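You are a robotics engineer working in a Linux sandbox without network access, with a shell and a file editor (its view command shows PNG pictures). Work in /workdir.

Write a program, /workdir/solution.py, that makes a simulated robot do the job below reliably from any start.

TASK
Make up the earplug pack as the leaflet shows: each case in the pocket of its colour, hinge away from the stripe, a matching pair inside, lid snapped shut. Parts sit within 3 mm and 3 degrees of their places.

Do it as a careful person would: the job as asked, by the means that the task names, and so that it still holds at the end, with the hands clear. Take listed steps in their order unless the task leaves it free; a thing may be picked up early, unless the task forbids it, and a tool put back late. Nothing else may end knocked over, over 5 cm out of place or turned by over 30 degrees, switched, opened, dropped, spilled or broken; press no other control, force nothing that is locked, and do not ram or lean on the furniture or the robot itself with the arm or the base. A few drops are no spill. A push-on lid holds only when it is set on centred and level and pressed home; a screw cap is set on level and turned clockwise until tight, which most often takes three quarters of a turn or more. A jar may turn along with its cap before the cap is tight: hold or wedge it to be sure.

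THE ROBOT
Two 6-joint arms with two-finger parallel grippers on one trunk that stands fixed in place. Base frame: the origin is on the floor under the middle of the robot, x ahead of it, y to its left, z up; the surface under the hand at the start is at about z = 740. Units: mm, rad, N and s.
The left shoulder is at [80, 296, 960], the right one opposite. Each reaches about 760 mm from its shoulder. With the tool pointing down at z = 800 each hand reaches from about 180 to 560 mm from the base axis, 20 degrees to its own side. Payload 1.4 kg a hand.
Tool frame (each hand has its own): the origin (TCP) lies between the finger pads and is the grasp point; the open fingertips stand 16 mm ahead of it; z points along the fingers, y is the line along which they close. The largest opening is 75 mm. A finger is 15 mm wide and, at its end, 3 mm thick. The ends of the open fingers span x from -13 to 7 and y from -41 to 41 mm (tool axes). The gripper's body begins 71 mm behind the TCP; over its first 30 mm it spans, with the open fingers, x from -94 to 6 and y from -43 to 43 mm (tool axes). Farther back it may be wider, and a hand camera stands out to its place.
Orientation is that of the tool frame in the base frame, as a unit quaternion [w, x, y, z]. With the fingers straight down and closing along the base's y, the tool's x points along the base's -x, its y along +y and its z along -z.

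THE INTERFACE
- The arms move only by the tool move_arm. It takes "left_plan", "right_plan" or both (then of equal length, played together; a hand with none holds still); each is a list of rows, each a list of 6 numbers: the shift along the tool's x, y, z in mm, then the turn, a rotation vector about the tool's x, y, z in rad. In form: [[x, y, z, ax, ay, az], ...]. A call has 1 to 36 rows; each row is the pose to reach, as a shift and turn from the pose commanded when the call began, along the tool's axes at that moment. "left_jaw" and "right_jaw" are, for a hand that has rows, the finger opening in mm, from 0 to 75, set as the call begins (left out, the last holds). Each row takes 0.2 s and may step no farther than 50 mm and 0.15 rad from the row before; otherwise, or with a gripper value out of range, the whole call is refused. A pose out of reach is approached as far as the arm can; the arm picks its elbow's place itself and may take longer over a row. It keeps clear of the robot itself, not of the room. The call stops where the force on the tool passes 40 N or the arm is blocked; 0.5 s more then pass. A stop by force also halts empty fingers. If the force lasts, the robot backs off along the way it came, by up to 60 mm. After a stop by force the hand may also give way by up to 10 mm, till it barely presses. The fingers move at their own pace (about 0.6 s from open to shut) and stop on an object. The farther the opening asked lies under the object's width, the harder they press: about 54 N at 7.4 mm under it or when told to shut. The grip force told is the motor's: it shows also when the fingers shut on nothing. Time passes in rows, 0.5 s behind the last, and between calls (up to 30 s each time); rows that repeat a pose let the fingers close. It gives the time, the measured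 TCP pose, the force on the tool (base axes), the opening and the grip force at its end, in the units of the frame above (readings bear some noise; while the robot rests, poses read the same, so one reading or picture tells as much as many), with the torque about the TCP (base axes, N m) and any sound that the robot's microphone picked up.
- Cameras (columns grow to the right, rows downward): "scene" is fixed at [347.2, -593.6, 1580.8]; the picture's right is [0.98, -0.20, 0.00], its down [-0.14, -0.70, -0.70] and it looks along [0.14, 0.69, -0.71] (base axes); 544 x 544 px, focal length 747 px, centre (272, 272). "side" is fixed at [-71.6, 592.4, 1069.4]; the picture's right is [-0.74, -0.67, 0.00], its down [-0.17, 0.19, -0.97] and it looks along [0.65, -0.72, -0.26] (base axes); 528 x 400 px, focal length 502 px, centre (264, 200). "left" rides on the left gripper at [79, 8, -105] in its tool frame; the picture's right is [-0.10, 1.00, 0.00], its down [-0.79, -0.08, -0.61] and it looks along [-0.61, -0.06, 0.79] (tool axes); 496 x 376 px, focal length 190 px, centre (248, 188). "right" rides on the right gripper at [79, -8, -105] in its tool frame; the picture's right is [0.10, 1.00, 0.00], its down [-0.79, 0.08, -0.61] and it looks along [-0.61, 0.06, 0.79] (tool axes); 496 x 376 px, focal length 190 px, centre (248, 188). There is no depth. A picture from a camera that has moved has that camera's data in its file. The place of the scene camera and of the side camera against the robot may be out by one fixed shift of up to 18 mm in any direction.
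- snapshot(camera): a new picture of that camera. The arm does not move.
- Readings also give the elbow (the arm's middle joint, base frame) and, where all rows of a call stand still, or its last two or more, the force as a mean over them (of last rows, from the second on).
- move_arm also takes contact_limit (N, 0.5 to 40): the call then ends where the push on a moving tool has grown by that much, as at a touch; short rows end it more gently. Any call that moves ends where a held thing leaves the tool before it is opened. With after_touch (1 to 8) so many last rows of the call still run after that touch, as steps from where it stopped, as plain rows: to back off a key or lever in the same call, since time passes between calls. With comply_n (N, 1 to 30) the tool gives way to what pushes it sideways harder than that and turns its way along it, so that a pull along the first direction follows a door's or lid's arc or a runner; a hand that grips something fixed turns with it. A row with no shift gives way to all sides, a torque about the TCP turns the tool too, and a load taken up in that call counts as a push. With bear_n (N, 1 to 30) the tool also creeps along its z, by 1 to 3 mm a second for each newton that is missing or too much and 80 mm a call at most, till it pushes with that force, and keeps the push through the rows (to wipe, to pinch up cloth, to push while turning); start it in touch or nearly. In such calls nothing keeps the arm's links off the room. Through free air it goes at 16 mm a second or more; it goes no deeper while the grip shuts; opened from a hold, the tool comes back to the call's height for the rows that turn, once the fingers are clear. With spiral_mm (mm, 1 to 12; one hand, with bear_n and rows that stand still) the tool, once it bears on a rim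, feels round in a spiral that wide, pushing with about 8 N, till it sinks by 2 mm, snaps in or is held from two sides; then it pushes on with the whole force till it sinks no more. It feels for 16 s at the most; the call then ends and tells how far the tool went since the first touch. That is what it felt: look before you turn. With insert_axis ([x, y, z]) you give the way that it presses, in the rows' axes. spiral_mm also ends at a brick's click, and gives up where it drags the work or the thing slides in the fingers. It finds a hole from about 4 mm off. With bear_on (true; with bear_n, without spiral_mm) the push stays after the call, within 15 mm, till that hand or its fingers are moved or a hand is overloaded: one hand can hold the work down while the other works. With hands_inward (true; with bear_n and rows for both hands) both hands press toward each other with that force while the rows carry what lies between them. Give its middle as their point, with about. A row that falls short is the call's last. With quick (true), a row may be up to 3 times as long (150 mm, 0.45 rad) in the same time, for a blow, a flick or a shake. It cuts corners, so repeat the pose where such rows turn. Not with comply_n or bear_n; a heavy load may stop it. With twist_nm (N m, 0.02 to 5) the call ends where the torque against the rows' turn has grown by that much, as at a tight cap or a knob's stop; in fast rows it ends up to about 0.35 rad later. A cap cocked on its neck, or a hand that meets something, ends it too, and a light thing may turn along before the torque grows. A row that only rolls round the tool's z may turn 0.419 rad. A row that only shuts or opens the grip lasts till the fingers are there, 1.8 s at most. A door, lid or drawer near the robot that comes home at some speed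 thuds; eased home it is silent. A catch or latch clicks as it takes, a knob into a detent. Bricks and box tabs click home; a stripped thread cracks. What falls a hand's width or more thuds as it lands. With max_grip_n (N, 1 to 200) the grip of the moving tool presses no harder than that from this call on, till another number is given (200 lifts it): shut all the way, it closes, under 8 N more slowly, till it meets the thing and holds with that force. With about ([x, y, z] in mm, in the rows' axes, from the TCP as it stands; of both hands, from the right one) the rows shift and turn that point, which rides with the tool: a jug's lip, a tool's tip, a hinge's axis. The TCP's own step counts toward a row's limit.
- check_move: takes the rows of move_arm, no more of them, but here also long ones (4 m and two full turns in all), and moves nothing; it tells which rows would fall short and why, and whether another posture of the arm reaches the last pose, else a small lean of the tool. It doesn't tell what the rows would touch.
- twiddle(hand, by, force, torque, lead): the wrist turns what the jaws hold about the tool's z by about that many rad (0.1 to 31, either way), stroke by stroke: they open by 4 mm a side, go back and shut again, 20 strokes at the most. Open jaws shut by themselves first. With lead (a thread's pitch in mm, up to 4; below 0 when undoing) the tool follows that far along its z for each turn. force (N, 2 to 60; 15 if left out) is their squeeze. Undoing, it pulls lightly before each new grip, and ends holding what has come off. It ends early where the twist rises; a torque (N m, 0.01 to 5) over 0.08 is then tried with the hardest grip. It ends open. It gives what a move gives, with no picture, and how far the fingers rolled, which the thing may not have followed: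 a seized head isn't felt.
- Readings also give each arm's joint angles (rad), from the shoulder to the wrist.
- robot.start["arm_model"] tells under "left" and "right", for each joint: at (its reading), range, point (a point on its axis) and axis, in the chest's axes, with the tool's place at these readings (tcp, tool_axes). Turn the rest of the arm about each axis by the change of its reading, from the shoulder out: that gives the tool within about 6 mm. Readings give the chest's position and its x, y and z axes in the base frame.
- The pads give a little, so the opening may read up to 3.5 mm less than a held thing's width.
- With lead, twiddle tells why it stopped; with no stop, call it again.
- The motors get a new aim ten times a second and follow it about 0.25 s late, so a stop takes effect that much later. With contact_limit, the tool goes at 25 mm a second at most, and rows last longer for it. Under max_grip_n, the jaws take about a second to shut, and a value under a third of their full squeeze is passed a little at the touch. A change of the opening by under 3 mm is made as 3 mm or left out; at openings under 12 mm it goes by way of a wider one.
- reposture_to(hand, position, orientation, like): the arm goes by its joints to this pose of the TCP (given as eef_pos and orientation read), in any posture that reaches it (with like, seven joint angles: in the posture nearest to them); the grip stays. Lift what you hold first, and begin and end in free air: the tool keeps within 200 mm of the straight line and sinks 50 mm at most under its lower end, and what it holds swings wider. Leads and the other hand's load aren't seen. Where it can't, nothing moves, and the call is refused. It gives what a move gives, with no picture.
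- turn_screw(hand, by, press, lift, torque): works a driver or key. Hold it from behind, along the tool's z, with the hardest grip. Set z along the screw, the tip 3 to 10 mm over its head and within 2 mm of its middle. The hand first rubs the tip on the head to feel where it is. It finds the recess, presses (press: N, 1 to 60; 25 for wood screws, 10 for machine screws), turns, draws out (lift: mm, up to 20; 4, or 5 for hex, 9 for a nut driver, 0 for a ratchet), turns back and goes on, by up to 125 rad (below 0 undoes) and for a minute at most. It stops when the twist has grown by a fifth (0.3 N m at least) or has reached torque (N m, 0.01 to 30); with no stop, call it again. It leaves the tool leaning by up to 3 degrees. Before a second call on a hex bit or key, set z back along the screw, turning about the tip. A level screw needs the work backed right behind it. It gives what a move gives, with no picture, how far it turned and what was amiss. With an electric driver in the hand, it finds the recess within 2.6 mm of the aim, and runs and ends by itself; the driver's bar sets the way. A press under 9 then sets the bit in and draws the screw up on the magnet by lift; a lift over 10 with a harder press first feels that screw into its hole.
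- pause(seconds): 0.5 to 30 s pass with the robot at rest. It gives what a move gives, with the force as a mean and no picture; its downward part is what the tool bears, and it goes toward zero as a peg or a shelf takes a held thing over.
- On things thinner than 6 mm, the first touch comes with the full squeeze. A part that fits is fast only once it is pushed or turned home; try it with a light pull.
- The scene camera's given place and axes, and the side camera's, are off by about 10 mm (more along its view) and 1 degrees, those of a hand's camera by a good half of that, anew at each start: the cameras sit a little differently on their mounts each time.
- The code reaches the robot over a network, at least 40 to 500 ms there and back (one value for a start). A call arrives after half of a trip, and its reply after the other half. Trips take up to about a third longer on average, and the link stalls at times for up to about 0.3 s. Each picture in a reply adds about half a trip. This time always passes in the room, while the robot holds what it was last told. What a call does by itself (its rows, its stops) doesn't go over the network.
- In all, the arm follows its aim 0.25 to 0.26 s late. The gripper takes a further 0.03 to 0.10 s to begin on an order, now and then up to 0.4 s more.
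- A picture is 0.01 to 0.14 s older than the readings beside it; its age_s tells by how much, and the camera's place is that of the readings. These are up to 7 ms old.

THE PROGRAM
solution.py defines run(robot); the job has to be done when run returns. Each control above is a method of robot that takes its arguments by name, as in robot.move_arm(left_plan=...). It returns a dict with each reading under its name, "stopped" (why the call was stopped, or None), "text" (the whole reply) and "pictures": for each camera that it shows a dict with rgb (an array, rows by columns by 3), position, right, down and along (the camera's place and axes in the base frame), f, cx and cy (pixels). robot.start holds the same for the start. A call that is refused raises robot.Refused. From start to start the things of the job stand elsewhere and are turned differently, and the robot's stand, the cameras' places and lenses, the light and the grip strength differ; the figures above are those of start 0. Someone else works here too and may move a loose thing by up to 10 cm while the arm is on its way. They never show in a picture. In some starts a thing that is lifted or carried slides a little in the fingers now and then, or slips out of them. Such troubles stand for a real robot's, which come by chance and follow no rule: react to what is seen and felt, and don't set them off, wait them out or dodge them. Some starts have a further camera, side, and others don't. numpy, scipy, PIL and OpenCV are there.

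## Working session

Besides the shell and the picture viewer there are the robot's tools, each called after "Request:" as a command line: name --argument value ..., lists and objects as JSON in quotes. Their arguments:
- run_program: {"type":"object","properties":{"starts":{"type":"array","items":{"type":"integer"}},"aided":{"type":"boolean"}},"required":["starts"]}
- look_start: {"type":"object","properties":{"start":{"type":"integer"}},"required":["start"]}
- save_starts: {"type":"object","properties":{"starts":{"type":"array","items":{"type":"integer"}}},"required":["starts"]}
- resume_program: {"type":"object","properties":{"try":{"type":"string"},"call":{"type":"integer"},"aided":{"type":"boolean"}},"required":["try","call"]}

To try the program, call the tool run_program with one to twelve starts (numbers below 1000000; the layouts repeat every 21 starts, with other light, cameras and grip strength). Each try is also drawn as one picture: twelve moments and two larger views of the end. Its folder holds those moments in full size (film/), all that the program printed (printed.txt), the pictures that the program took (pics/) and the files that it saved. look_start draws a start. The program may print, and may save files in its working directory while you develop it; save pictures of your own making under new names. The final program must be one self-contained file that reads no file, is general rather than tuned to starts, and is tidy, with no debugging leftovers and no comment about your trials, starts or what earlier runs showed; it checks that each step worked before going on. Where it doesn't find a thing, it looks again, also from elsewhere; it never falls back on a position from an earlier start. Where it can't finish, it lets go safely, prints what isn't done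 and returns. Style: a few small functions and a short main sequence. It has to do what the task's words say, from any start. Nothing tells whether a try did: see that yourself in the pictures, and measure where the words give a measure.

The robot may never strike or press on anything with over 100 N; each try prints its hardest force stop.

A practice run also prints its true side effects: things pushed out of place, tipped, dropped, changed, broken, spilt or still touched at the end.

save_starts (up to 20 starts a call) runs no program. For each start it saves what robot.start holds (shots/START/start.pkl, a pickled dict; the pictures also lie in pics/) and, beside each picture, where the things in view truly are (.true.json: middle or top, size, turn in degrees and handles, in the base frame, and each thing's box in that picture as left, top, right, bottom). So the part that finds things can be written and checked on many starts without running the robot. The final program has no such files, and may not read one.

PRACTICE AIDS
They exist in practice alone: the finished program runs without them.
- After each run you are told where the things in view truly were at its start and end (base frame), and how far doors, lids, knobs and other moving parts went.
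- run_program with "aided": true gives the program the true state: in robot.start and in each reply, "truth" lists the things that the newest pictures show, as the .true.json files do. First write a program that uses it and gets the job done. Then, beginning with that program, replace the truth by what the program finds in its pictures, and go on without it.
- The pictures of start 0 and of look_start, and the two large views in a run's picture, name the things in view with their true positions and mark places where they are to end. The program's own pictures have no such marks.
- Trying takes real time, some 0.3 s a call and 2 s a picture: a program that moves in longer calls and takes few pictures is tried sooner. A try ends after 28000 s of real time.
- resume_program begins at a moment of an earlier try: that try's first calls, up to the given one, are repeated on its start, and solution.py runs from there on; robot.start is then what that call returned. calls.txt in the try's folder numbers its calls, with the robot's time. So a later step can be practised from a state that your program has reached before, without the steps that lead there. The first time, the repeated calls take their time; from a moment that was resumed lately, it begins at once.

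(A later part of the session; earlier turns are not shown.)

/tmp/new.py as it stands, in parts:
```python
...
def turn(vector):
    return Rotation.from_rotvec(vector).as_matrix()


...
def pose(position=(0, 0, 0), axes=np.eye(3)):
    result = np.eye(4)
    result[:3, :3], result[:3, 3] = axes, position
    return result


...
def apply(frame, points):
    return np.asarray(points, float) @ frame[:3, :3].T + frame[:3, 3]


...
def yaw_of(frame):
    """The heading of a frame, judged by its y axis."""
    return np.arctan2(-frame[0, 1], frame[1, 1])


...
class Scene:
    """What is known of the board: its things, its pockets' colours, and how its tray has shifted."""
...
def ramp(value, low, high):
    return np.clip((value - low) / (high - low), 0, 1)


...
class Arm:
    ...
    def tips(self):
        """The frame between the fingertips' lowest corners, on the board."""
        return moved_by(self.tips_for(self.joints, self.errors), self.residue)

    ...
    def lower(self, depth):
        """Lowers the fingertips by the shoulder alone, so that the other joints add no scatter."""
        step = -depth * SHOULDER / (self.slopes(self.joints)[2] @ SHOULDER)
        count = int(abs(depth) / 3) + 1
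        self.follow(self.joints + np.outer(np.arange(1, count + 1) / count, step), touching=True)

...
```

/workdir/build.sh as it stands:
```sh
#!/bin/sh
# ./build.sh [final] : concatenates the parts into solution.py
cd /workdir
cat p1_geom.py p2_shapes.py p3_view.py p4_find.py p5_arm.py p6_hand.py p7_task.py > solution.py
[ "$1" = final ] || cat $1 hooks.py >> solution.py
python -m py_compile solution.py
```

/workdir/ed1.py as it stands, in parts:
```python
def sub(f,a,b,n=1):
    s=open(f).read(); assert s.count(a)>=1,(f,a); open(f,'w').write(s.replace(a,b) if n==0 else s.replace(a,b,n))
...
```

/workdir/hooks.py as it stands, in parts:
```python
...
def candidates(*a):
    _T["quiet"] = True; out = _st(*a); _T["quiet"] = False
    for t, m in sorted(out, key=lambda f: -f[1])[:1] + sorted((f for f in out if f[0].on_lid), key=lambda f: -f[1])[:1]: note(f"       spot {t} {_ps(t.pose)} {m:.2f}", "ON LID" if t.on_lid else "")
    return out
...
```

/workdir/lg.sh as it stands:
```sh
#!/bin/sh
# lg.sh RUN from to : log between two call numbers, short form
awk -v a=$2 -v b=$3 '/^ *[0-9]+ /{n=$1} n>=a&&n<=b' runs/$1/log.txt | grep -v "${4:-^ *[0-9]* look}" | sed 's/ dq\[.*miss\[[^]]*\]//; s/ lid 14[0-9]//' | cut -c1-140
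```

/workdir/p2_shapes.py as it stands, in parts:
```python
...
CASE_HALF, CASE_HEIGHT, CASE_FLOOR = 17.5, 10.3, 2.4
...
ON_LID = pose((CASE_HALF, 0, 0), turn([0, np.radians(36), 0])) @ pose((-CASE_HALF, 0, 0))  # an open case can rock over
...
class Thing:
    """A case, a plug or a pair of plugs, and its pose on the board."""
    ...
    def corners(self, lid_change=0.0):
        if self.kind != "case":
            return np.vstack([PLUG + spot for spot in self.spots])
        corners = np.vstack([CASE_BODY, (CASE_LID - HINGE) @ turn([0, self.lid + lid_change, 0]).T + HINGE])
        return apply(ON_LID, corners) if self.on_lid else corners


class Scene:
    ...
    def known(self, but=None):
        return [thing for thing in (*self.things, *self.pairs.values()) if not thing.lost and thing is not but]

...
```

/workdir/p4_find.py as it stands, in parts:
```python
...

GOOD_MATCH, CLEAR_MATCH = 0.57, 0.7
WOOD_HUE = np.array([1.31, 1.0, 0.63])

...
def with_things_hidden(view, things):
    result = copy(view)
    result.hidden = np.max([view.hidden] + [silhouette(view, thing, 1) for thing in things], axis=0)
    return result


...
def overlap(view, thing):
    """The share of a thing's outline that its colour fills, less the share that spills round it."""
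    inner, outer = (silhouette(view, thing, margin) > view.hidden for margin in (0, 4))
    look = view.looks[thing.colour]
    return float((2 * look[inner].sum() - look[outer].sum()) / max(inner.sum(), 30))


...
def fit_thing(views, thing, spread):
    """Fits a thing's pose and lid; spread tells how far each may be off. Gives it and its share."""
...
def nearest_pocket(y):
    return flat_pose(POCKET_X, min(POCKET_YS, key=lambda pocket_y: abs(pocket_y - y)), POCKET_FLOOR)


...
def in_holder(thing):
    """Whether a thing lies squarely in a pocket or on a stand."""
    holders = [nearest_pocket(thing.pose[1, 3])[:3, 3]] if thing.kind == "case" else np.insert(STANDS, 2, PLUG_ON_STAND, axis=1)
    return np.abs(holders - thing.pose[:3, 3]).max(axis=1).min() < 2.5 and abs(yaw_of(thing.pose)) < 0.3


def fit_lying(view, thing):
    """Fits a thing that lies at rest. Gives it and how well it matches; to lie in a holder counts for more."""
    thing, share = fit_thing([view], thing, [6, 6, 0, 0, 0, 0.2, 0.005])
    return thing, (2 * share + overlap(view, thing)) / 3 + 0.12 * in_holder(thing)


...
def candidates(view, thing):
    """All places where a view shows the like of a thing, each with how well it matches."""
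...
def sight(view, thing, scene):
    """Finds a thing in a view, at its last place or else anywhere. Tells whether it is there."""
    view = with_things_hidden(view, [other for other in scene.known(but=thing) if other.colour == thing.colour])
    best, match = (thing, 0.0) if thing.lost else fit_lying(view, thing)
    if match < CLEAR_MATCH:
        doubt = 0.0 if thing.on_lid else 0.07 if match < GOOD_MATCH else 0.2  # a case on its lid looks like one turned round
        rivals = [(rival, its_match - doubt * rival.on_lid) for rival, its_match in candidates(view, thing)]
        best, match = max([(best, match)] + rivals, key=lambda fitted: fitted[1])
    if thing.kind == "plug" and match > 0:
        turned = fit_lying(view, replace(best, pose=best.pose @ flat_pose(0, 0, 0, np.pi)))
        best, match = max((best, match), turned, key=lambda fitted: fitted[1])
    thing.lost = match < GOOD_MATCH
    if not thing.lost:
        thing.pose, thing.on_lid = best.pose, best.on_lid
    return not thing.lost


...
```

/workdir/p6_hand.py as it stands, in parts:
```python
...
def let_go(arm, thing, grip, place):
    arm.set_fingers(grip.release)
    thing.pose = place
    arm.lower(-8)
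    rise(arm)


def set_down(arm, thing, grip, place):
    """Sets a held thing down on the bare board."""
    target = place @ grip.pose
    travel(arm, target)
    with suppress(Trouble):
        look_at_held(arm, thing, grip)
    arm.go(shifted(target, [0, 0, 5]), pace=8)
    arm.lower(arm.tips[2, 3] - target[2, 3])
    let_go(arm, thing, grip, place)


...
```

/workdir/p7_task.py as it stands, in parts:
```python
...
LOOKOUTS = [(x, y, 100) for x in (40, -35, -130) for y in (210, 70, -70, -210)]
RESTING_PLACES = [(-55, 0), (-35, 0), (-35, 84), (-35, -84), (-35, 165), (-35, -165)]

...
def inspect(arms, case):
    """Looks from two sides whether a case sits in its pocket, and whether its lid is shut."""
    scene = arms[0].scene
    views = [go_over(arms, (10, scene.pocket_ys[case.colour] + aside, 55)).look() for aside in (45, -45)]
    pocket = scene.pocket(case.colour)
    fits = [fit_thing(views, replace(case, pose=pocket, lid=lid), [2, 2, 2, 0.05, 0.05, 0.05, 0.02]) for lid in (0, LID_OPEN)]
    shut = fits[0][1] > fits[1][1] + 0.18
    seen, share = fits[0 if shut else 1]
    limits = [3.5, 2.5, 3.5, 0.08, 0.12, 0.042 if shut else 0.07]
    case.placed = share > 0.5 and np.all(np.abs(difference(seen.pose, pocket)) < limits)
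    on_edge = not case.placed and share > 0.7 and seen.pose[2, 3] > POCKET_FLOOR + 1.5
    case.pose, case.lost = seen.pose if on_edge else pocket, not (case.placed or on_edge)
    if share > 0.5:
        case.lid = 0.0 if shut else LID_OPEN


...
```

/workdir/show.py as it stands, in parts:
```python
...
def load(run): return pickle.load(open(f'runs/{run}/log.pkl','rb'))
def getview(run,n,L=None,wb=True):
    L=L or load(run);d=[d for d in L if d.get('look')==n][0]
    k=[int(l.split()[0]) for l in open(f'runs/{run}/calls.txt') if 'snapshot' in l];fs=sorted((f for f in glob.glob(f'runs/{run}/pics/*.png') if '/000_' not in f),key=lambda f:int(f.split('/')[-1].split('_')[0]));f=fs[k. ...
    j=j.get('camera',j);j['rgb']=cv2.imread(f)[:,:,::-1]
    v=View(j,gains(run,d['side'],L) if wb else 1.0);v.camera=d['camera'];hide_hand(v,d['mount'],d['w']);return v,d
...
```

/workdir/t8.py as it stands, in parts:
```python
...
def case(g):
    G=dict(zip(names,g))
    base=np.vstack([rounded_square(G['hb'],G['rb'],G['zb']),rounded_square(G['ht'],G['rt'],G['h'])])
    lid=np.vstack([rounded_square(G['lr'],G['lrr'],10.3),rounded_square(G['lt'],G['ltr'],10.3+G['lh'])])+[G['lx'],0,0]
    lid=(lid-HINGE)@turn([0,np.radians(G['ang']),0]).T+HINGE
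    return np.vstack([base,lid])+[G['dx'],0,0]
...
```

```bash
cd /workdir && cat pic.py show.py; rm -f v/a.png; python pic.py 052_start1113:214 052_start1113:216 052_start1113:218 052_start1113:232; ./lg.sh 052_start1113 236 330 '^ *[0-9]* ' | cut -c1-150 | head -90
```

```text
from dev import *
def rawpic(run,n):
    k=[int(l.split()[0]) for l in open(f'runs/{run}/calls.txt') if 'snapshot' in l];fs=sorted((f for f in glob.glob(f'runs/{run}/pics/*.png') if '/000_' not in f),key=lambda f:int(f.split('/')[-1].split('_')[0]));return fs[k.index(n)]
if __name__=='__main__':
    ims=[gam(cv2.imread(rawpic(a.split(':')[0],int(a.split(':')[1]))),.7) for a in sys.argv[1:]]
    cv2.imwrite('v/a.png',grid(ims,2))
from dev import *
def load(run): return pickle.load(open(f'runs/{run}/log.pkl','rb'))
def getview(run,n,L=None,wb=True):
    L=L or load(run);d=[d for d in L if d.get('look')==n][0]
    k=[int(l.split()[0]) for l in open(f'runs/{run}/calls.txt') if 'snapshot' in l];fs=sorted((f for f in glob.glob(f'runs/{run}/pics/*.png') if '/000_' not in f),key=lambda f:int(f.split('/')[-1].split('_')[0]));f=fs[k.index(n if n in k else n-1)];j=json.load(open(f[:-4]+'.json'))
    j=j.get('camera',j);j['rgb']=cv2.imread(f)[:,:,::-1]
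    v=View(j,gains(run,d['side'],L) if wb else 1.0);v.camera=d['camera'];hide_hand(v,d['mount'],d['w']);return v,d
_G={}
def gains(run,side,L):
    if (run,side) not in _G: _G[run,side]=white_balance(getview(run,[d['look'] for d in L if 'look' in d and d['side']==side][0],L,False)[0])
    return _G[run,side]
def crop(run,n,half=(62,50),s=4,things=None,over=True,g=.7):
    L=load(run);v,d=getview(run,n,L)
    T=things or [Thing(*e['thing']) for e in L if e.get('fit')==n][-1:]
    O=[body_outline(v,apply(inverse(v.camera)@t.pose,t.corners()),t.parts(),t.colour+' tint',CASE_LINES if t.kind=='case' else []) for t in T]
    c=v.pixels(T[0].pose[:3,3]+[10*(T[0].kind=='case'),0,10*(T[0].kind=='case')] if T else d['tips'][:3,3])
    c=np.clip(c,half,np.array([496,376])-half).astype(int)
    im=draw(v,O if over else [],s=s,g=g)[s*(c[1]-half[1]):s*(c[1]+half[1]),s*(c[0]-half[0]):s*(c[0]+half[0])].copy()
    cv2.putText(im,str(n),(3,14),0,.5,(255,255,255));return im
if __name__=='__main__':
    a=sys.argv;o={k:eval(v) for k,v in (x.split('=') for x in a[3:])};n=o.pop('n',3)
    cv2.imwrite('v/a.png',grid([crop(a[1],int(k),**o) for k in a[2].split(',')],n))
LET_GO left red plug (-35.0,93.3,5.5|r0.0 p-0.0 y-0.0)
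SEARCH red plug
PICK left red plug
TROUBLE in pick the red plug isn't where it was
FILL_CASE red
SEAT_CASE red
PAIR_UP red pair
PICK left red plug
PUT left red plug
LET_GO left red plug (-55.0,9.3,5.5|r0.0 p-0.0 y-0.0)
SEARCH red plug
PICK left red plug
TROUBLE in pick the red plug isn't where it was
FILL_CASE red
SEAT_CASE red
PAIR_UP red pair
PICK left red plug
PUT left red plug
LET_GO left red plug (-35.0,93.3,5.5|r0.0 p-0.0 y-0.0)
SEARCH red plug
PICK left red plug
TROUBLE in pick the red plug isn't where it was
FILL_CASE red
SEAT_CASE red
PAIR_UP red pair
PICK left red plug
PUT left red plug
LET_GO left red plug (-55.0,9.3,5.5|r0.0 p-0.0 y-0.0)
SEARCH red plug
PICK left red plug
PUT left red plug
```

View /workdir/v/a.png

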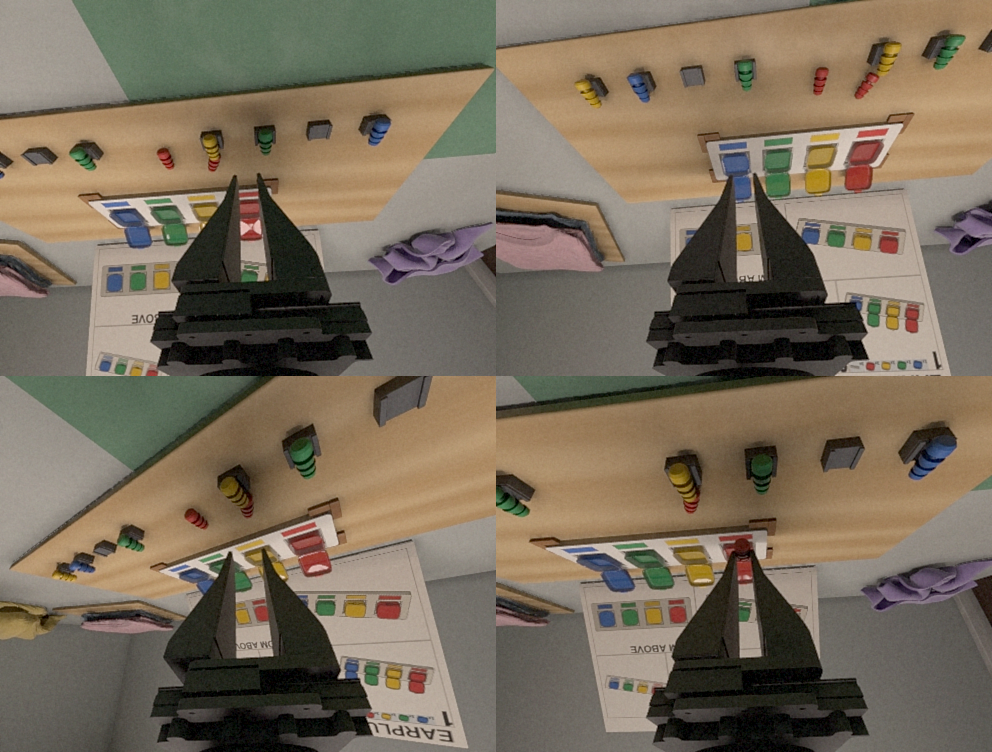

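```bash
cd /workdir && mkdir -p old/v10 && cp p[1-7]_*.py hooks.py old/v10/
cat > t75.py <<'E'
"""overlap of good fits, by kind and step"""
import re,glob,sys,numpy as np,collections
D=collections.defaultdict(list)
for p in sys.argv[1:]:
  for f in sorted(glob.glob(f'runs/{p}*/log.txt')):
    step='';n=0
    for l in open(f):
        w=l.split()
        if not w: continue
        if w[0].isupper() and w[0] not in('TR','PLUGS','CHECKPOINT','TROUBLE'): step=w[0]
        if w[0].isdigit(): n=w[0]
        m=re.match(r' +(\w+) (case|plug|pair) \(([-\d.]+),([-\d.]+),([-\d.]+).* sh ([\d.]+) ov ([-\d.]+)',l)
        if m and float(m[6])>0.6 and step!='PUT' and step!='SET_DOWN': D[m[2],m[1],step=='INSPECT'].append((float(m[7]),f.split('/')[1],n))
for k in sorted(D):
    v=sorted(D[k]);print(k,len(v),np.percentile([x[0] for x in v],[0,.5,2,10,50]).round(2),v[:3])
E
python t75.py 046 049 050 051 052 038 035
```

```text
('case', 'blue', False) 286 [0.56 0.59 0.69 0.74 0.82] [(0.56, '050_start1094', '231'), (0.56, '050_start1094', '233'), (0.63, '050_start1091', '283')]
('case', 'blue', True) 196 [0.61 0.66 0.67 0.74 0.8 ] [(0.61, '035_start1021', '118'), (0.66, '038_start1040', '97'), (0.66, '038_start1044', '137')]
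('case', 'green', False) 466 [0.51 0.59 0.63 0.68 0.79] [(0.51, '050_start1094', '155'), (0.58, '050_start1094', '157'), (0.59, '050_start1094', '159')]
('case', 'green', True) 202 [0.36 0.38 0.4  0.47 0.66] [(0.36, '049_start1088', '114'), (0.38, '046_start1063', '93'), (0.39, '038_start1032', '92')]
('case', 'red', False) 367 [0.61 0.67 0.76 0.81 0.88] [(0.61, '050_start1098', '56'), (0.67, '049_start1082', '23'), (0.67, '049_start1084', '24')]
('case', 'red', True) 192 [0.48 0.49 0.54 0.65 0.75] [(0.48, '038_start1033', '42'), (0.49, '052_start1114', '45'), (0.51, '035_start1016', '46')]
('case', 'yellow', False) 455 [-0.01  0.    0.64  0.75  0.85] [(-0.01, '052_start1115', '234'), (0.0, '052_start1115', '228'), (-0.0, '052_start1115', '230')]
('case', 'yellow', True) 192 [0.   0.37 0.39 0.55 0.68] [(0.0, '052_start1115', '252'), (0.39, '038_start1031', '70'), (0.39, '038_start1034', '67')]
('pair', 'blue', False) 34 [0.4  0.41 0.43 0.45 0.55] [(0.4, '049_start1086', '502'), (0.44, '052_start1114', '365'), (0.45, '046_start1064', '526')]
('pair', 'green', False) 34 [0.33 0.33 0.35 0.39 0.54] [(0.33, '046_start1064', '420'), (0.36, '049_start1086', '348'), (0.38, '052_start1117', '321')]
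('pair', 'red', False) 32 [0.64 0.64 0.66 0.67 0.71] [(0.64, '049_start1084', '256'), (0.67, '046_start1063', '171'), (0.67, '049_start1083', '180')]
('pair', 'yellow', False) 30 [0.43 0.43 0.45 0.49 0.62] [(0.43, '052_start1117', '242'), (0.46, '049_start1084', '345'), (0.46, '052_start1110', '263')]
('plug', 'blue', False) 400 [0.09 0.12 0.25 0.51 0.63] [(0.09, '035_start1024', '313'), (0.1, '035_start1027', '338'), (0.12, '035_start1024', '315')]
('plug', 'green', False) 363 [0.35 0.41 0.47 0.52 0.61] [(0.35, '049_start1086', '776'), (0.38, '035_start1015', '237'), (0.42, '035_start1027', '262')]
('plug', 'red', False) 396 [0.26 0.27 0.33 0.65 0.73] [(0.26, '052_start1113', '272'), (0.27, '052_start1113', '244'), (0.27, '052_start1113', '272')]
('plug', 'yellow', False) 353 [0.4  0.4  0.43 0.5  0.66] [(0.4, '035_start1020', '221'), (0.4, '035_start1027', '217'), (0.4, '052_start1117', '200')]
```

```bash
cd /workdir && ./lg.sh 035_start1024 309 316 xxxx; ./lg.sh 035_start1027 336 339 xxxx; grep -n "ON_LID\|on_lid" p*.py e2[2-7].py t61.py dev.py hooks.py | cut -c1-170; cat e27.py; cat e22.py
```

```text
 309 l 18r (-186.0,295.5,179.4|r-0.1 p10.4 y2.9) w13.6 F[-2  0 -2] 
PICK right blue plug
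 310 r 25r (-63.0,-0.3,46.6|r0.1 p33.1 y0.1) w21.2 F[-2 -2 -1] 
 311 look (-61.5,-0.6,48.1|r0.3 p33.2 y0.0) jump[ 1.6 -0.3  1.4] sh 0.84 chi 1.6 tray[ 0.1 -0.2] c0.6
       blue plug (-56.2,0.8,5.7|r-0.0 p0.0 y-0.3) d[-1.2  0.8 -0. ] sh 1.00 ov 0.43 TRUE [-57.   1.   6.] t0 y0
 312 r 10r (-65.1,-1.0,5.5|r0.0 p33.0 y-0.4) w21.2 F[-2 -2  0] 
 313 look (-65.0,-0.5,6.3|r0.1 p33.0 y-0.4) jump[0.1 0.5 0.7] sh 0.72 chi 1.9 tray[ 0.3 -0.2] c0.4
       blue plug (-56.8,0.7,5.7|r0.0 p0.0 y-0.3) d[-0.6 -0.1  0. ] sh 1.00 ov 0.09 TRUE [-57.   1.   6.] t0 y0
 314 r 6r (-64.8,0.3,5.6|r1.1 p32.2 y-0.4) w21.2 F[1 1 0] 
 315 look (-65.7,0.8,5.4|r1.1 p32.1 y-0.3) jump[-0.9  0.5 -0.2] sh 0.72 chi 1.9 tray[ 0.4 -0.2] c0.5
       blue plug (-56.8,0.7,5.7|r0.0 p0.0 y-0.6) d[-0.6 -0.2  0. ] sh 1.00 ov 0.12 TRUE [-57.   1.   6.] t0 y0
 316 r 6r (-65.7,0.7,5.4|r1.1 p32.1 y-0.2) w10.4 F[0 0 1] 
PUT right blue plug
 336 look (-63.4,-0.5,6.5|r0.2 p38.1 y-0.1) jump[ 0.2 -0.5  0.3] sh 0.75 chi 1.6 tray[1.3 0.1] c0.3
       blue plug (-55.7,-0.4,5.7|r0.0 p0.0 y0.5) d[ 0.1 -0.1 -0. ] sh 1.00 ov 0.29 TRUE [-57.   0.   6.] t0 y0
 337 r 6r (-63.8,-0.2,5.4|r0.8 p37.2 y0.5) w20.8 F[-2  0 -1] 
 338 look (-64.5,0.8,5.4|r0.8 p37.2 y0.6) jump[-0.8  1.   0. ] sh 0.76 chi 1.7 tray[1.4 0.1] c0.6
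       blue plug (-55.9,-0.4,5.7|r-0.0 p0.0 y0.6) d[ 0.  -0.1 -0. ] sh 1.00 ov 0.10 TRUE [-57.   0.   6.] t0 y0
 339 r 6r (-64.4,0.7,5.5|r0.7 p37.2 y0.6) w10.4 F[0 0 1] 
PUT right blue plug
p2_shapes.py:19:ON_LID = pose((CASE_HALF, 0, 0), turn([0, np.radians(36), 0])) @ pose((-CASE_HALF, 0, 0))  # an open case can rock over
p2_shapes.py:84:    on_lid: bool = False
p2_shapes.py:100:        return apply(ON_LID, corners) if self.on_lid else corners
p4_find.py:124:        from_front = thing.kind == "case" and not thing.on_lid and -x > abs(y) and z > 0.35 * np.hypot(x, y)
p4_find.py:185:            for on_lid in {False, thing.kind == "case" and thing.lid > 0}:
p4_find.py:186:                ranked = sorted(guesses(view, replace(thing, on_lid=on_lid), pixel), key=lambda guess: -overlap(view, guess))
p4_find.py:189:                found.append(fit_lying(view, replace(thing, pose=nearest_pocket(point[1]), on_lid=False)))
p4_find.py:198:        doubt = 0.0 if thing.on_lid else 0.07 if match < GOOD_MATCH else 0.2  # a case on its lid looks like one turned round
p4_find.py:199:        rivals = [(rival, its_match - doubt * rival.on_lid) for rival, its_match in candidates(view, thing)]
p4_find.py:206:        thing.pose, thing.on_lid = best.pose, best.on_lid
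p6_hand.py:113:    if thing.lost or thing.on_lid or np.linalg.norm(change[:3]) > 6 or abs(change[5]) > 0.3:
p6_hand.py:202:    case.on_lid = False
p7_task.py:147:        if thing.lost or thing.on_lid:
p7_task.py:149:        if thing.on_lid:
e27.py:7:        if not ((np.abs(apply(far, (14, 0, 0))[:2]) < BOARD_HALF - 8).all() and (np.abs(far[:2, 3]) < BOARD_HALF - 10).all() and clearance(scene, case, apply(far
hooks.py:64:    for t, m in sorted(out, key=lambda f: -f[1])[:1] + sorted((f for f in out if f[0].on_lid), key=lambda f: -f[1])[:1]: note(f"       spot {t} {_ps(t.pose)} 
# scatter the cases with the robot, forget, seat them
def scatter(arms, case, rng):
    scene, home = arms[0].scene, case.pose
    while True:
        d, th, yaw = rng.uniform(45, 95), rng.uniform(0, 6.28), rng.uniform(-3.14, 3.14)
        case.pose = far = flat_pose(home[0, 3] + d * np.cos(th), home[1, 3] + d * np.sin(th), 0, yaw)
        if not ((np.abs(apply(far, (14, 0, 0))[:2]) < BOARD_HALF - 8).all() and (np.abs(far[:2, 3]) < BOARD_HALF - 10).all() and clearance(scene, case, apply(far, np.vstack([case.corners(), replace(case, on_lid=True).corners()]) - [0, 0, 8])) > 8 and apply(far, (48, 0, 0))[0] < 85): continue
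        steps = []
        try:
            for _ in range(4):
                arm, grip, stop = plan(arms, case, home)
                steps.append((arm, grip, case.pose))
                if stop is None: break
                case.pose = stop
            break
        except Trouble: pass
    case.pose, case.lost = home, False
    note("SCATTER", _ps(far))
    for arm, grip, place in steps[::-1]:
        set_down(take_turn(arms, arm), case, pick(arm, case, grip), place)
    arm = go_over(arms, apply(far, (36, 0, 55)), (20, 28, 35))
    arm.look()
    for point in ((36, 0, 34), (41, 0, 22), (47, 0, 7)):
        arm.go(pose(apply(far, point), arm.tips[:3, :3]), pace=4)
    rise(arm)
    case.pose = home
    note("SCATTERED")
def run(robot):
    scene = Scene(); arms = [Arm(robot, "left", scene), Arm(robot, "right", scene)]
    for arm in arms: attempt(survey, arms, arm)
    rng = np.random.default_rng(int(robot.start["left_eef_pos"][0] * 10))
    for colour in COLOURS[:3]:
        try: scatter(arms, scene.cases[colour], rng)
        except Trouble as e: note("scatter failed", e)
        print(attempt(seat_case, arms, colour), end=" ")
# scatter the cases with the robot, forget, seat them
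def scatter(arms, case, rng):
    scene, home = arms[0].scene, case.pose
    while True:
        d, th, yaw = rng.uniform(45, 95), rng.uniform(0, 6.28), rng.uniform(-3.14, 3.14)
        case.pose = far = flat_pose(home[0, 3] + d * np.cos(th), home[1, 3] + d * np.sin(th), 0, yaw)
        if not ((np.abs(apply(far, (14, 0, 0))[:2]) < BOARD_HALF - 8).all() and (np.abs(far[:2, 3]) < BOARD_HALF - 10).all() and clearance(scene, case, apply(far, case.corners() - [0, 0, 4])) > 3): continue
        steps = []
        try:
            for _ in range(4):
                arm, grip, stop = plan(arms, case, home)
                steps.append((arm, grip, case.pose))
                if stop is None: break
                case.pose = stop
            break
        except Trouble: pass
    case.pose, case.lost = home, False
    note("SCATTER", _ps(far))
    for arm, grip, place in steps[::-1]:
        set_down(take_turn(arms, arm), case, pick(arm, case, grip), place)
    case.pose = home
    note("SCATTERED")
def run(robot):
    scene = Scene(); arms = [Arm(robot, "left", scene), Arm(robot, "right", scene)]
    for arm in arms: attempt(survey, arms, arm)
    rng = np.random.default_rng(int(robot.start["left_eef_pos"][0] * 10))
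    for colour in COLOURS:
        try: scatter(arms, scene.cases[colour], rng)
        except Trouble as e: note("scatter failed", e)
        print(attempt(seat_case, arms, colour), end=" ")
```

```bash
cd /workdir && cat > /tmp/ed.py <<'E'
import sys; sys.path.insert(0,'/workdir')
from ed1 import *
sub('p2_shapes.py','''ON_LID = pose((CASE_HALF, 0, 0), turn([0, np.radians(36), 0])) @ pose((-CASE_HALF, 0, 0))  # an open case can rock over''',
'''ON_LID = np.radians([22, 36])  # an open case can rock over, till its lid lies on the tray or on the board''')
sub('p2_shapes.py','''    on_lid: bool = False
''','''    on_lid: float = 0.0  # how far a case has rocked over
''')
sub('p2_shapes.py','''        return apply(ON_LID, corners) if self.on_lid else corners''',
'''        return (corners - [CASE_HALF, 0, 0]) @ turn([0, self.on_lid, 0]).T + [CASE_HALF, 0, 0]''')
sub('p4_find.py','''    thing, share = fit_thing([view], thing, [6, 6, 0, 0, 0, 0.2, 0.005])
    return thing, (2 * share + overlap(view, thing)) / 3 + 0.12 * in_holder(thing)''',
'''    thing, share = fit_thing([view], thing, [6, 6, 0, 0, 0, 0.2, 0.005])
    filled = overlap(view, thing)
    return thing, ramp(filled, 0, LEAST_COLOUR) * ((2 * share + filled) / 3 + 0.12 * in_holder(thing))''')
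sub('p4_find.py','''GOOD_MATCH, CLEAR_MATCH = 0.57, 0.7
''','''GOOD_MATCH, CLEAR_MATCH, LEAST_COLOUR = 0.57, 0.7, 0.2
''')
sub('p4_find.py','''            for on_lid in {False, thing.kind == "case" and thing.lid > 0}:''','''            for on_lid in (0, *ON_LID) if thing.kind == "case" and thing.lid else [0]:''')
sub('p4_find.py','''pose=nearest_pocket(point[1]), on_lid=False)''','''pose=nearest_pocket(point[1]), on_lid=0)''')
sub('p4_find.py','''    view = with_things_hidden(view, [other for other in scene.known(but=thing) if other.colour == thing.colour])
''','''    def in_the_way(other):
        its_distance, distance = (np.linalg.norm((each.pose - view.camera)[:3, 3]) for each in (other, thing))
        return other.colour == thing.colour or its_distance < distance and not thing.lost

    view = with_things_hidden(view, filter(in_the_way, scene.known(but=thing)))
''')
sub('p4_find.py','''its_match - doubt * rival.on_lid)''','''its_match - doubt * bool(rival.on_lid))''')
sub('p6_hand.py','''    case.on_lid = False
''','''    case.on_lid = 0
''')
sub('p6_hand.py','''    arm.lower(arm.tips[2, 3] - target[2, 3])
    let_go(arm, thing, grip, place)''','''    arm.lower(arm.tips[2, 3] - target[2, 3] + 4 * (thing.kind == "case"))  # let go early, a case would rock over
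    let_go(arm, thing, grip, place)''')
sub('p7_task.py','''    seen, share = fits[0 if shut else 1]
''','''    seen, share = fits[0 if shut else 1]
    share *= max(overlap(view, seen) for view in views) > LEAST_COLOUR
''')
sub('p7_task.py','''RESTING_PLACES = [(-55, 0),''','''RESTING_PLACES = [(-62, 0),''')
sub('e27.py','on_lid=True','on_lid=ON_LID[1]')
sub('t74.py',"on_lid=True","on_lid=0.1")
sub('hooks.py','''"ON LID" if t.on_lid else ""''','''f"ON LID {np.degrees(t.on_lid):.0f}" if t.on_lid else ""''')
E
python /tmp/ed.py && ./build.sh && cat dev.py | head -30 && python - <<'E'
import sys; sys.path.insert(0,'/workdir')
from dev import *
for a in (0,*ON_LID):
    c=Thing('case','red',pose(),on_lid=a).corners(); print(np.degrees(a), c[:,0].max(), c[36:68,2].min(), c[36:68][np.argmin(c[36:68,2])])
E
```

```text
import pickle,json,glob,time,os,sys
for _f in ('p1_geom','p2_shapes','p3_view','p4_find'): exec(compile(open(f'/workdir/{_f}.py').read(),_f+'.py','exec'))
from mont import up,gam,grid,scatter
np.set_printoptions(precision=2,suppress=True,linewidth=200)
def qm(q): return Rotation.from_quat([q[1],q[2],q[3],q[0]]).as_matrix()
def handpics(run):
    L=pickle.load(open(f'runs/{run}/log.pkl','rb'))
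    return [dict(tag=d['tag'],side=c,pic=p,read=pose(*d['read']),jaw=d['jaw'],q=d['q'],run=run) for d in L[1:] for c,p in d.get('pictures',{}).items() if c in('left','right') and 'read' in d]
def startpics(i):
    s=pickle.load(open(f'shots/{i}/start.pkl','rb'))
    return [dict(tag='s',side=c,pic=s['pictures'][c],read=pose(s[c+'_eef_pos'],qm(s[c+'_orientation'])),jaw=s[c+'_gripper_width'],run=i) for c in('left','right')]
def boardy(i):
    ys=[t['centre'][1] for f in glob.glob(f'shots/{i%21}/pics/*.true.json') for t in json.load(open(f))['things'] if t['name']=='tinted case']
    return (min(ys)+max(ys))/2
def draw(view,outs,s=2,g=0.7,meas=3):
    im=gam(up(view.rgb[:,:,::-1].astype(np.uint8),s),g).copy()
    for o in outs:
        if len(o.pixels)==0: continue
        gap,tr=find_edges(view,o.pixels,o.normals,o.inside,meas)
        for p,n,d,t in zip(o.pixels,o.normals,gap,tr):
            c=(0,255,0) if t>0.3 and abs(d)<1 else (0,0,255) if t>0.3 else (255,0,255)
            a=((p+0.5)*s-0.5)
            if s>=4: cv2.circle(im,tuple(np.round(a).astype(int).tolist()),1,c,-1)
            else: im[int(np.clip(round(a[1]),0,im.shape[0]-1)),int(np.clip(round(a[0]),0,im.shape[1]-1))]=c
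    return im
def ortho(view,xr,yr,z,s):
    X,Y=np.meshgrid(np.arange(xr[1],xr[0],-1/s),np.arange(yr[1],yr[0],-1/s),indexing='ij')
    return sample(view.rgb,view.pixels(np.stack([X,Y,0*X+z],-1)),cv2.INTER_CUBIC).clip(0,255)
def rect(x0,x1,y0,y1,z,n=(1,1)):
    c=np.array([[x0,y0,z],[x0,y1,z],[x1,y1,z],[x1,y0,z]],float)
0.0 49.815054443827904 6.721581874191022 [21.2   9.9   6.72]
22.0 56.99507677708819 4.846953799971403 [23.45  9.9   4.85]
36.0 58.83600970331264 1.59374953905962 [58.6   9.9   1.59]
```

```bash
cd /workdir && ./lg.sh 052_start1115 40 120 '^ *[0-9]* [lr] ' | cut -c1-150 | head -70
```

```text
  41 look (10.1,129.9,53.5|r-0.0 p12.0 y0.1) jump[-0.   1.  -0.1] sh 0.95 chi 0.8 tray[0.3 0.1] c0.6
  43 look (7.8,37.1,53.8|r0.3 p12.0 y-0.5) jump[ 0.  -0.5  0.2] sh 0.94 chi 0.6 tray[0.1 0. ] c0.5
       red case (36.2,83.1,0.5|r0.3 p1.0 y-0.2) d[ 1.1  0.5 -3. ] lid -0 sh 0.57 ov 0.57 TRUE [34.  83.   3.8] t0 y0
       red case (33.5,82.2,4.9|r1.2 p1.5 y1.3) d[-1.6 -0.4  1.4] sh 0.80 ov 0.78 TRUE [34.  83.   3.8] t0 y0
  TR seat_case red f [-27.2 -45.5  50.3].6 case [34. 83.  9.] 0.0 0 tray [30.  0.] 0.0
CHECKPOINT 43
SEAT_CASE yellow
PICK right yellow case
  46 look (20.3,-236.5,46.2|r0.2 p28.0 y0.4) jump[-2.2 -2.4  0. ] sh 0.95 chi 1.1 tray[0.  0.1] c1.2
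       yellow case (25.3,-234.7,0.0|r-0.0 p-0.0 y-0.2) d[0.3 0.6 0. ] sh 0.88 ov 0.90 TRUE [  25.  -235.    -0.2] t0 y0
  48 look (23.0,-235.8,6.2|r-0.2 p27.9 y-0.4) jump[ 0.5 -1.5 -0.1] sh 0.97 chi 1.7 tray[0.1 0.1] c1.1
       yellow case (25.8,-235.0,0.0|r-0.0 p-0.0 y0.7) d[ 0.5 -0.3  0. ] sh 0.88 ov 0.89 TRUE [  25.  -235.    -0.2] t0 y0
SET_DOWN right yellow case (-55.0,0.0,0.0|r0.0 p-0.0 y-0.0)
  52 look (-54.9,0.1,45.5|r-0.4 p27.7 y0.0) jump[ 4.3 -0.1  0.5] sh 0.87 chi 2.5 tray[0.1 0.2] c1.0
       yellow case (-52.1,0.0,40.0|r-0.4 p-0.9 y-0.0) d[ 0.  -0.   0.7] sh 0.78 ov 0.79 TRUE [-52.    0.   39.8] t1 y0
LET_GO right yellow case (-55.0,0.0,0.0|r0.0 p-0.0 y-0.0)
PICK left yellow case
  60 look (-55.3,-0.2,44.9|r0.0 p27.9 y-0.1) jump[1.8 1.6 0.2] sh 0.90 chi 2.9 tray[0.4 0.1] c1.0
       yellow case (-54.4,-3.1,-0.0|r0.0 p0.0 y1.3) d[ 0.6 -3.1 -0. ] sh 0.33 ov 0.63 TRUE [-53.   -3.    5.8] t22 y0
       spot yellow case (-68.3,-2.8,0.0|r0.0 p-0.0 y-0.2) 0.59 ON LID
       spot yellow case (-68.3,-2.8,0.0|r0.0 p-0.0 y-0.2) 0.59 ON LID
TROUBLE in pick the yellow case isn't where it was
SEAT_CASE yellow
SEARCH yellow case
  62 look (-52.5,95.7,55.1|r0.0 p11.8 y0.1) jump[-0.2 -0.9  0.1] sh 0.92 chi 1.3 tray[ 0.5 -0. ] c0.7
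       spot yellow case (-55.2,-9.1,-0.0|r0.0 p0.0 y19.7) 0.58 
       spot yellow case (-64.5,-1.5,-0.0|r-0.0 p-0.0 y-5.9) 0.56 ON LID
PICK left yellow case
  64 look (-57.4,-8.4,45.3|r0.2 p27.7 y19.7) jump[-0.3  0.1 -0.9] sh 0.95 chi 1.1 tray[ 0.3 -0.1] c1.5
       yellow case (-54.4,-3.9,0.0|r0.0 p0.0 y-0.3) d[0.8 5.3 0. ] sh 0.21 ov 0.61 TRUE [-53.   -3.    5.8] t22 y0
       spot yellow case (-68.3,-2.2,0.0|r0.0 p0.0 y-0.1) 0.55 ON LID
       spot yellow case (-68.3,-2.2,0.0|r0.0 p0.0 y-0.1) 0.55 ON LID
TROUBLE in pick the yellow case isn't where it was
SEAT_CASE yellow
SEARCH yellow case
  66 look (-78.1,90.3,54.0|r0.1 p11.8 y0.0) jump[ 0.2 -1.   0.8] sh 0.93 chi 1.4 tray[ 0.4 -0.1] c0.4
       spot yellow case (-11.6,-5.9,0.0|r-0.0 p0.0 y163.2) 0.58 
       spot yellow case (-46.3,3.5,0.0|r0.0 p0.0 y-15.0) 0.57 ON LID
PICK right yellow case
  69 look (-20.4,-20.2,47.9|r0.1 p38.1 y-16.7) jump[-2.   0.4 -0.7] sh 0.93 chi 2.2 tray[ 0.4 -0.1] c1.2
       yellow case (-11.2,-3.6,0.0|r-0.0 p0.0 y167.7) d[0.4 2.2 0. ] sh 0.33 ov 0.70 TRUE [-53.   -3.    5.8] t22 y0
       spot yellow case (-66.8,-2.5,-0.0|r0.0 p-0.0 y-0.8) 0.64 ON LID
       spot yellow case (-66.8,-2.5,-0.0|r0.0 p-0.0 y-0.8) 0.64 ON LID
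TROUBLE in pick the yellow case isn't where it was
SEAT_CASE yellow
SEARCH yellow case
  72 look (-50.1,99.5,53.2|r0.3 p12.1 y0.3) jump[-0.2  1.2 -0.2] sh 0.91 chi 0.7 tray[ 0.3 -0. ] c0.5
       spot yellow case (-55.4,-9.4,-0.0|r0.0 p0.0 y20.6) 0.57 
       spot yellow case (-63.9,-0.7,-0.0|r0.0 p-0.0 y-7.5) 0.57 ON LID
PICK left yellow case
  74 look (-59.9,-10.4,44.4|r0.1 p27.8 y20.3) jump[ 0.2  0.1 -0.2] sh 0.95 chi 0.7 tray[ 0.2 -0. ] c1.5
       yellow case (-54.4,-4.3,0.0|r0.0 p0.0 y-0.0) d[1.  5.1 0. ] sh 0.24 ov 0.58 TRUE [-53.   -3.    5.8] t22 y0
       spot yellow case (-68.6,-1.8,-0.0|r0.0 p0.0 y-0.4) 0.61 ON LID
       spot yellow case (-68.6,-1.8,-0.0|r0.0 p0.0 y-0.4) 0.61 ON LID
TROUBLE in pick the yellow case isn't where it was
SEAT_CASE yellow
SEARCH yellow case
  76 look (-75.5,90.5,55.7|r-0.0 p12.1 y0.1) jump[ 0.3 -0.   0.5] sh 0.94 chi 0.7 tray[ 0.4 -0.1] c0.6
       spot yellow case (-46.0,2.7,0.0|r0.0 p0.0 y-14.4) 0.59 ON LID
       spot yellow case (-46.0,2.7,0.0|r0.0 p0.0 y-14.4) 0.59 ON LID
PICK right yellow case
  79 look (-18.3,-22.6,42.9|r-0.3 p37.9 y-17.7) jump[ 0.9 -0.7  0. ] sh 0.93 chi 1.3 tray[ 0.4 -0.1] c1.7
       yellow case (-11.9,-4.0,0.0|r-0.0 p0.0 y167.4) d[-0.4  2.7  0. ] sh 0.25 ov 0.69 TRUE [-53.   -3.    5.8] t22 y0
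       spot yellow case (-29.8,-3.4,0.0|r-0.0 p0.0 y-179.3) 0.61 
       spot yellow case (-66.9,-2.8,0.0|r0.0 p-0.0 y-0.1) 0.57 ON LID
TROUBLE in pick the yellow case isn't where it was
SEAT_CASE yellow
SEARCH yellow case
  82 look (-48.1,97.3,52.6|r-0.0 p12.0 y0.3) jump[-0.4 -0.5 -0.2] sh 0.91 chi 0.5 tray[0.3 0. ] c1.0
       spot yellow case (-55.1,-9.1,-0.0|r0.0 p0.0 y20.0) 0.54 
```

```bash
cd /workdir && sed -i 's/RESTING_PLACES = \[(-62, 0)/RESTING_PLACES = [(-66, 0)/' p7_task.py && ./build.sh && cat > t76.py <<'E'
from show import *
run='052_start1115';L=load(run)
for n in (60,62,64,66,69,72,74,76,79,82):
    v,d=getview(run,n,L);t0=time.time()
    F=candidates(v,Thing('case','yellow',pose()))
    o=[]
    for a in (0,*ON_LID):
        f=max([f for f in F if f[0].on_lid==a],key=lambda f:f[1],default=None)
        if f: o.append(f"{np.degrees(a):.0f}: {f[0].pose[:2,3].round(0)} y{np.degrees(yaw_of(f[0].pose)):.0f} {f[1]:.2f}")
    print(n,' | '.join(o),f'{time.time()-t0:.1f}s')
run='052_start1113';L=load(run)
for n in (218,244,272):
    try: v,d=getview(run,n,L)
    except IndexError: continue
    sc=Scene();sc.things=[Thing(k,c,p,l) for k,c,p,l in d['clutter']]
    t=min((t for t in sc.things if t.colour=='red' and t.kind=='plug'),key=lambda t:np.linalg.norm(t.pose[:2,3]-[-48,55]))
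    print(n,sight(v,t,sc),t.pose[:3,3],np.degrees(yaw_of(t.pose)), fit_lying(with_things_hidden(v,[u for u in sc.things if u.colour=='yellow' and u.kind=='plug']),t)[1])
E
python t76.py; time python t74.py 049 050 051 052
```

```text
60 0: [-32.  -4.] y-180 0.57 | 22: [-57.  -2.] y-1 0.86 | 36: [-68.  -3.] y-0 0.59 0.6s
62 0: [-55.  -9.] y20 0.58 | 22: [-56.  -3.] y0 0.86 | 36: [-65.  -2.] y-6 0.56 0.7s
64 0: [-32.  -3.] y-179 0.54 | 22: [-57.  -3.] y-0 0.82 | 36: [-68.  -2.] y-0 0.55 0.6s
66 0: [-12.  -6.] y163 0.58 | 22: [-56.  -3.] y-0 0.89 | 36: [-46.   3.] y-15 0.57 0.7s
69 0: [-30.  -3.] y-179 0.60 | 22: [-57.  -3.] y0 0.81 | 36: [-67.  -3.] y-1 0.64 1.1s
72 0: [-55.  -9.] y21 0.57 | 22: [-56.  -3.] y0 0.85 | 36: [-64.  -1.] y-7 0.57 0.9s
74 0: [-32.  -3.] y-179 0.53 | 22: [-57.  -3.] y-0 0.84 | 36: [-69.  -2.] y-0 0.61 0.6s
76 0: [-11.  -7.] y162 0.57 | 22: [-56.  -3.] y-0 0.88 | 36: [-46.   3.] y-14 0.59 0.5s
79 0: [-30.  -3.] y-179 0.61 | 22: [-49.  -3.] y2 0.52 | 36: [-67.  -3.] y-0 0.57 0.7s
82 0: [-55.  -9.] y20 0.54 | 22: [-56.  -3.] y2 0.85 | 36: [-64.  -1.] y-6 0.54 0.6s
218 True [-47.7   55.03   5.55] -23.600790784571934 0.7607987058360215
244 True [-47.58  55.03   5.55] -22.080534832428523 0.7727308415416575
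272 True [-47.53  54.88   5.55] -23.155908104676467 0.7878260132760713
SURVEY upright 144 on-up percentiles [-0.22, -0.16, -0.12, -0.09, -0.06, -0.02, 0.02]
PICK upright 316 on-up percentiles [-0.31, -0.23, -0.18, -0.14, -0.09, 0.02, 0.14]
PICK tipped 38 on-up percentiles [-0.12, -0.03, 0.05, 0.13, 0.2, 0.25, 0.29]
SEARCH upright 41 on-up percentiles [-0.31, -0.26, -0.22, -0.15, -0.11, 0.02, 0.07]
SEARCH tipped 35 on-up percentiles [-0.01, 0.01, 0.05, 0.14, 0.18, 0.24, 0.28]
real	3m49.709s
user	7m0.510s
sys	0m1.129s
```

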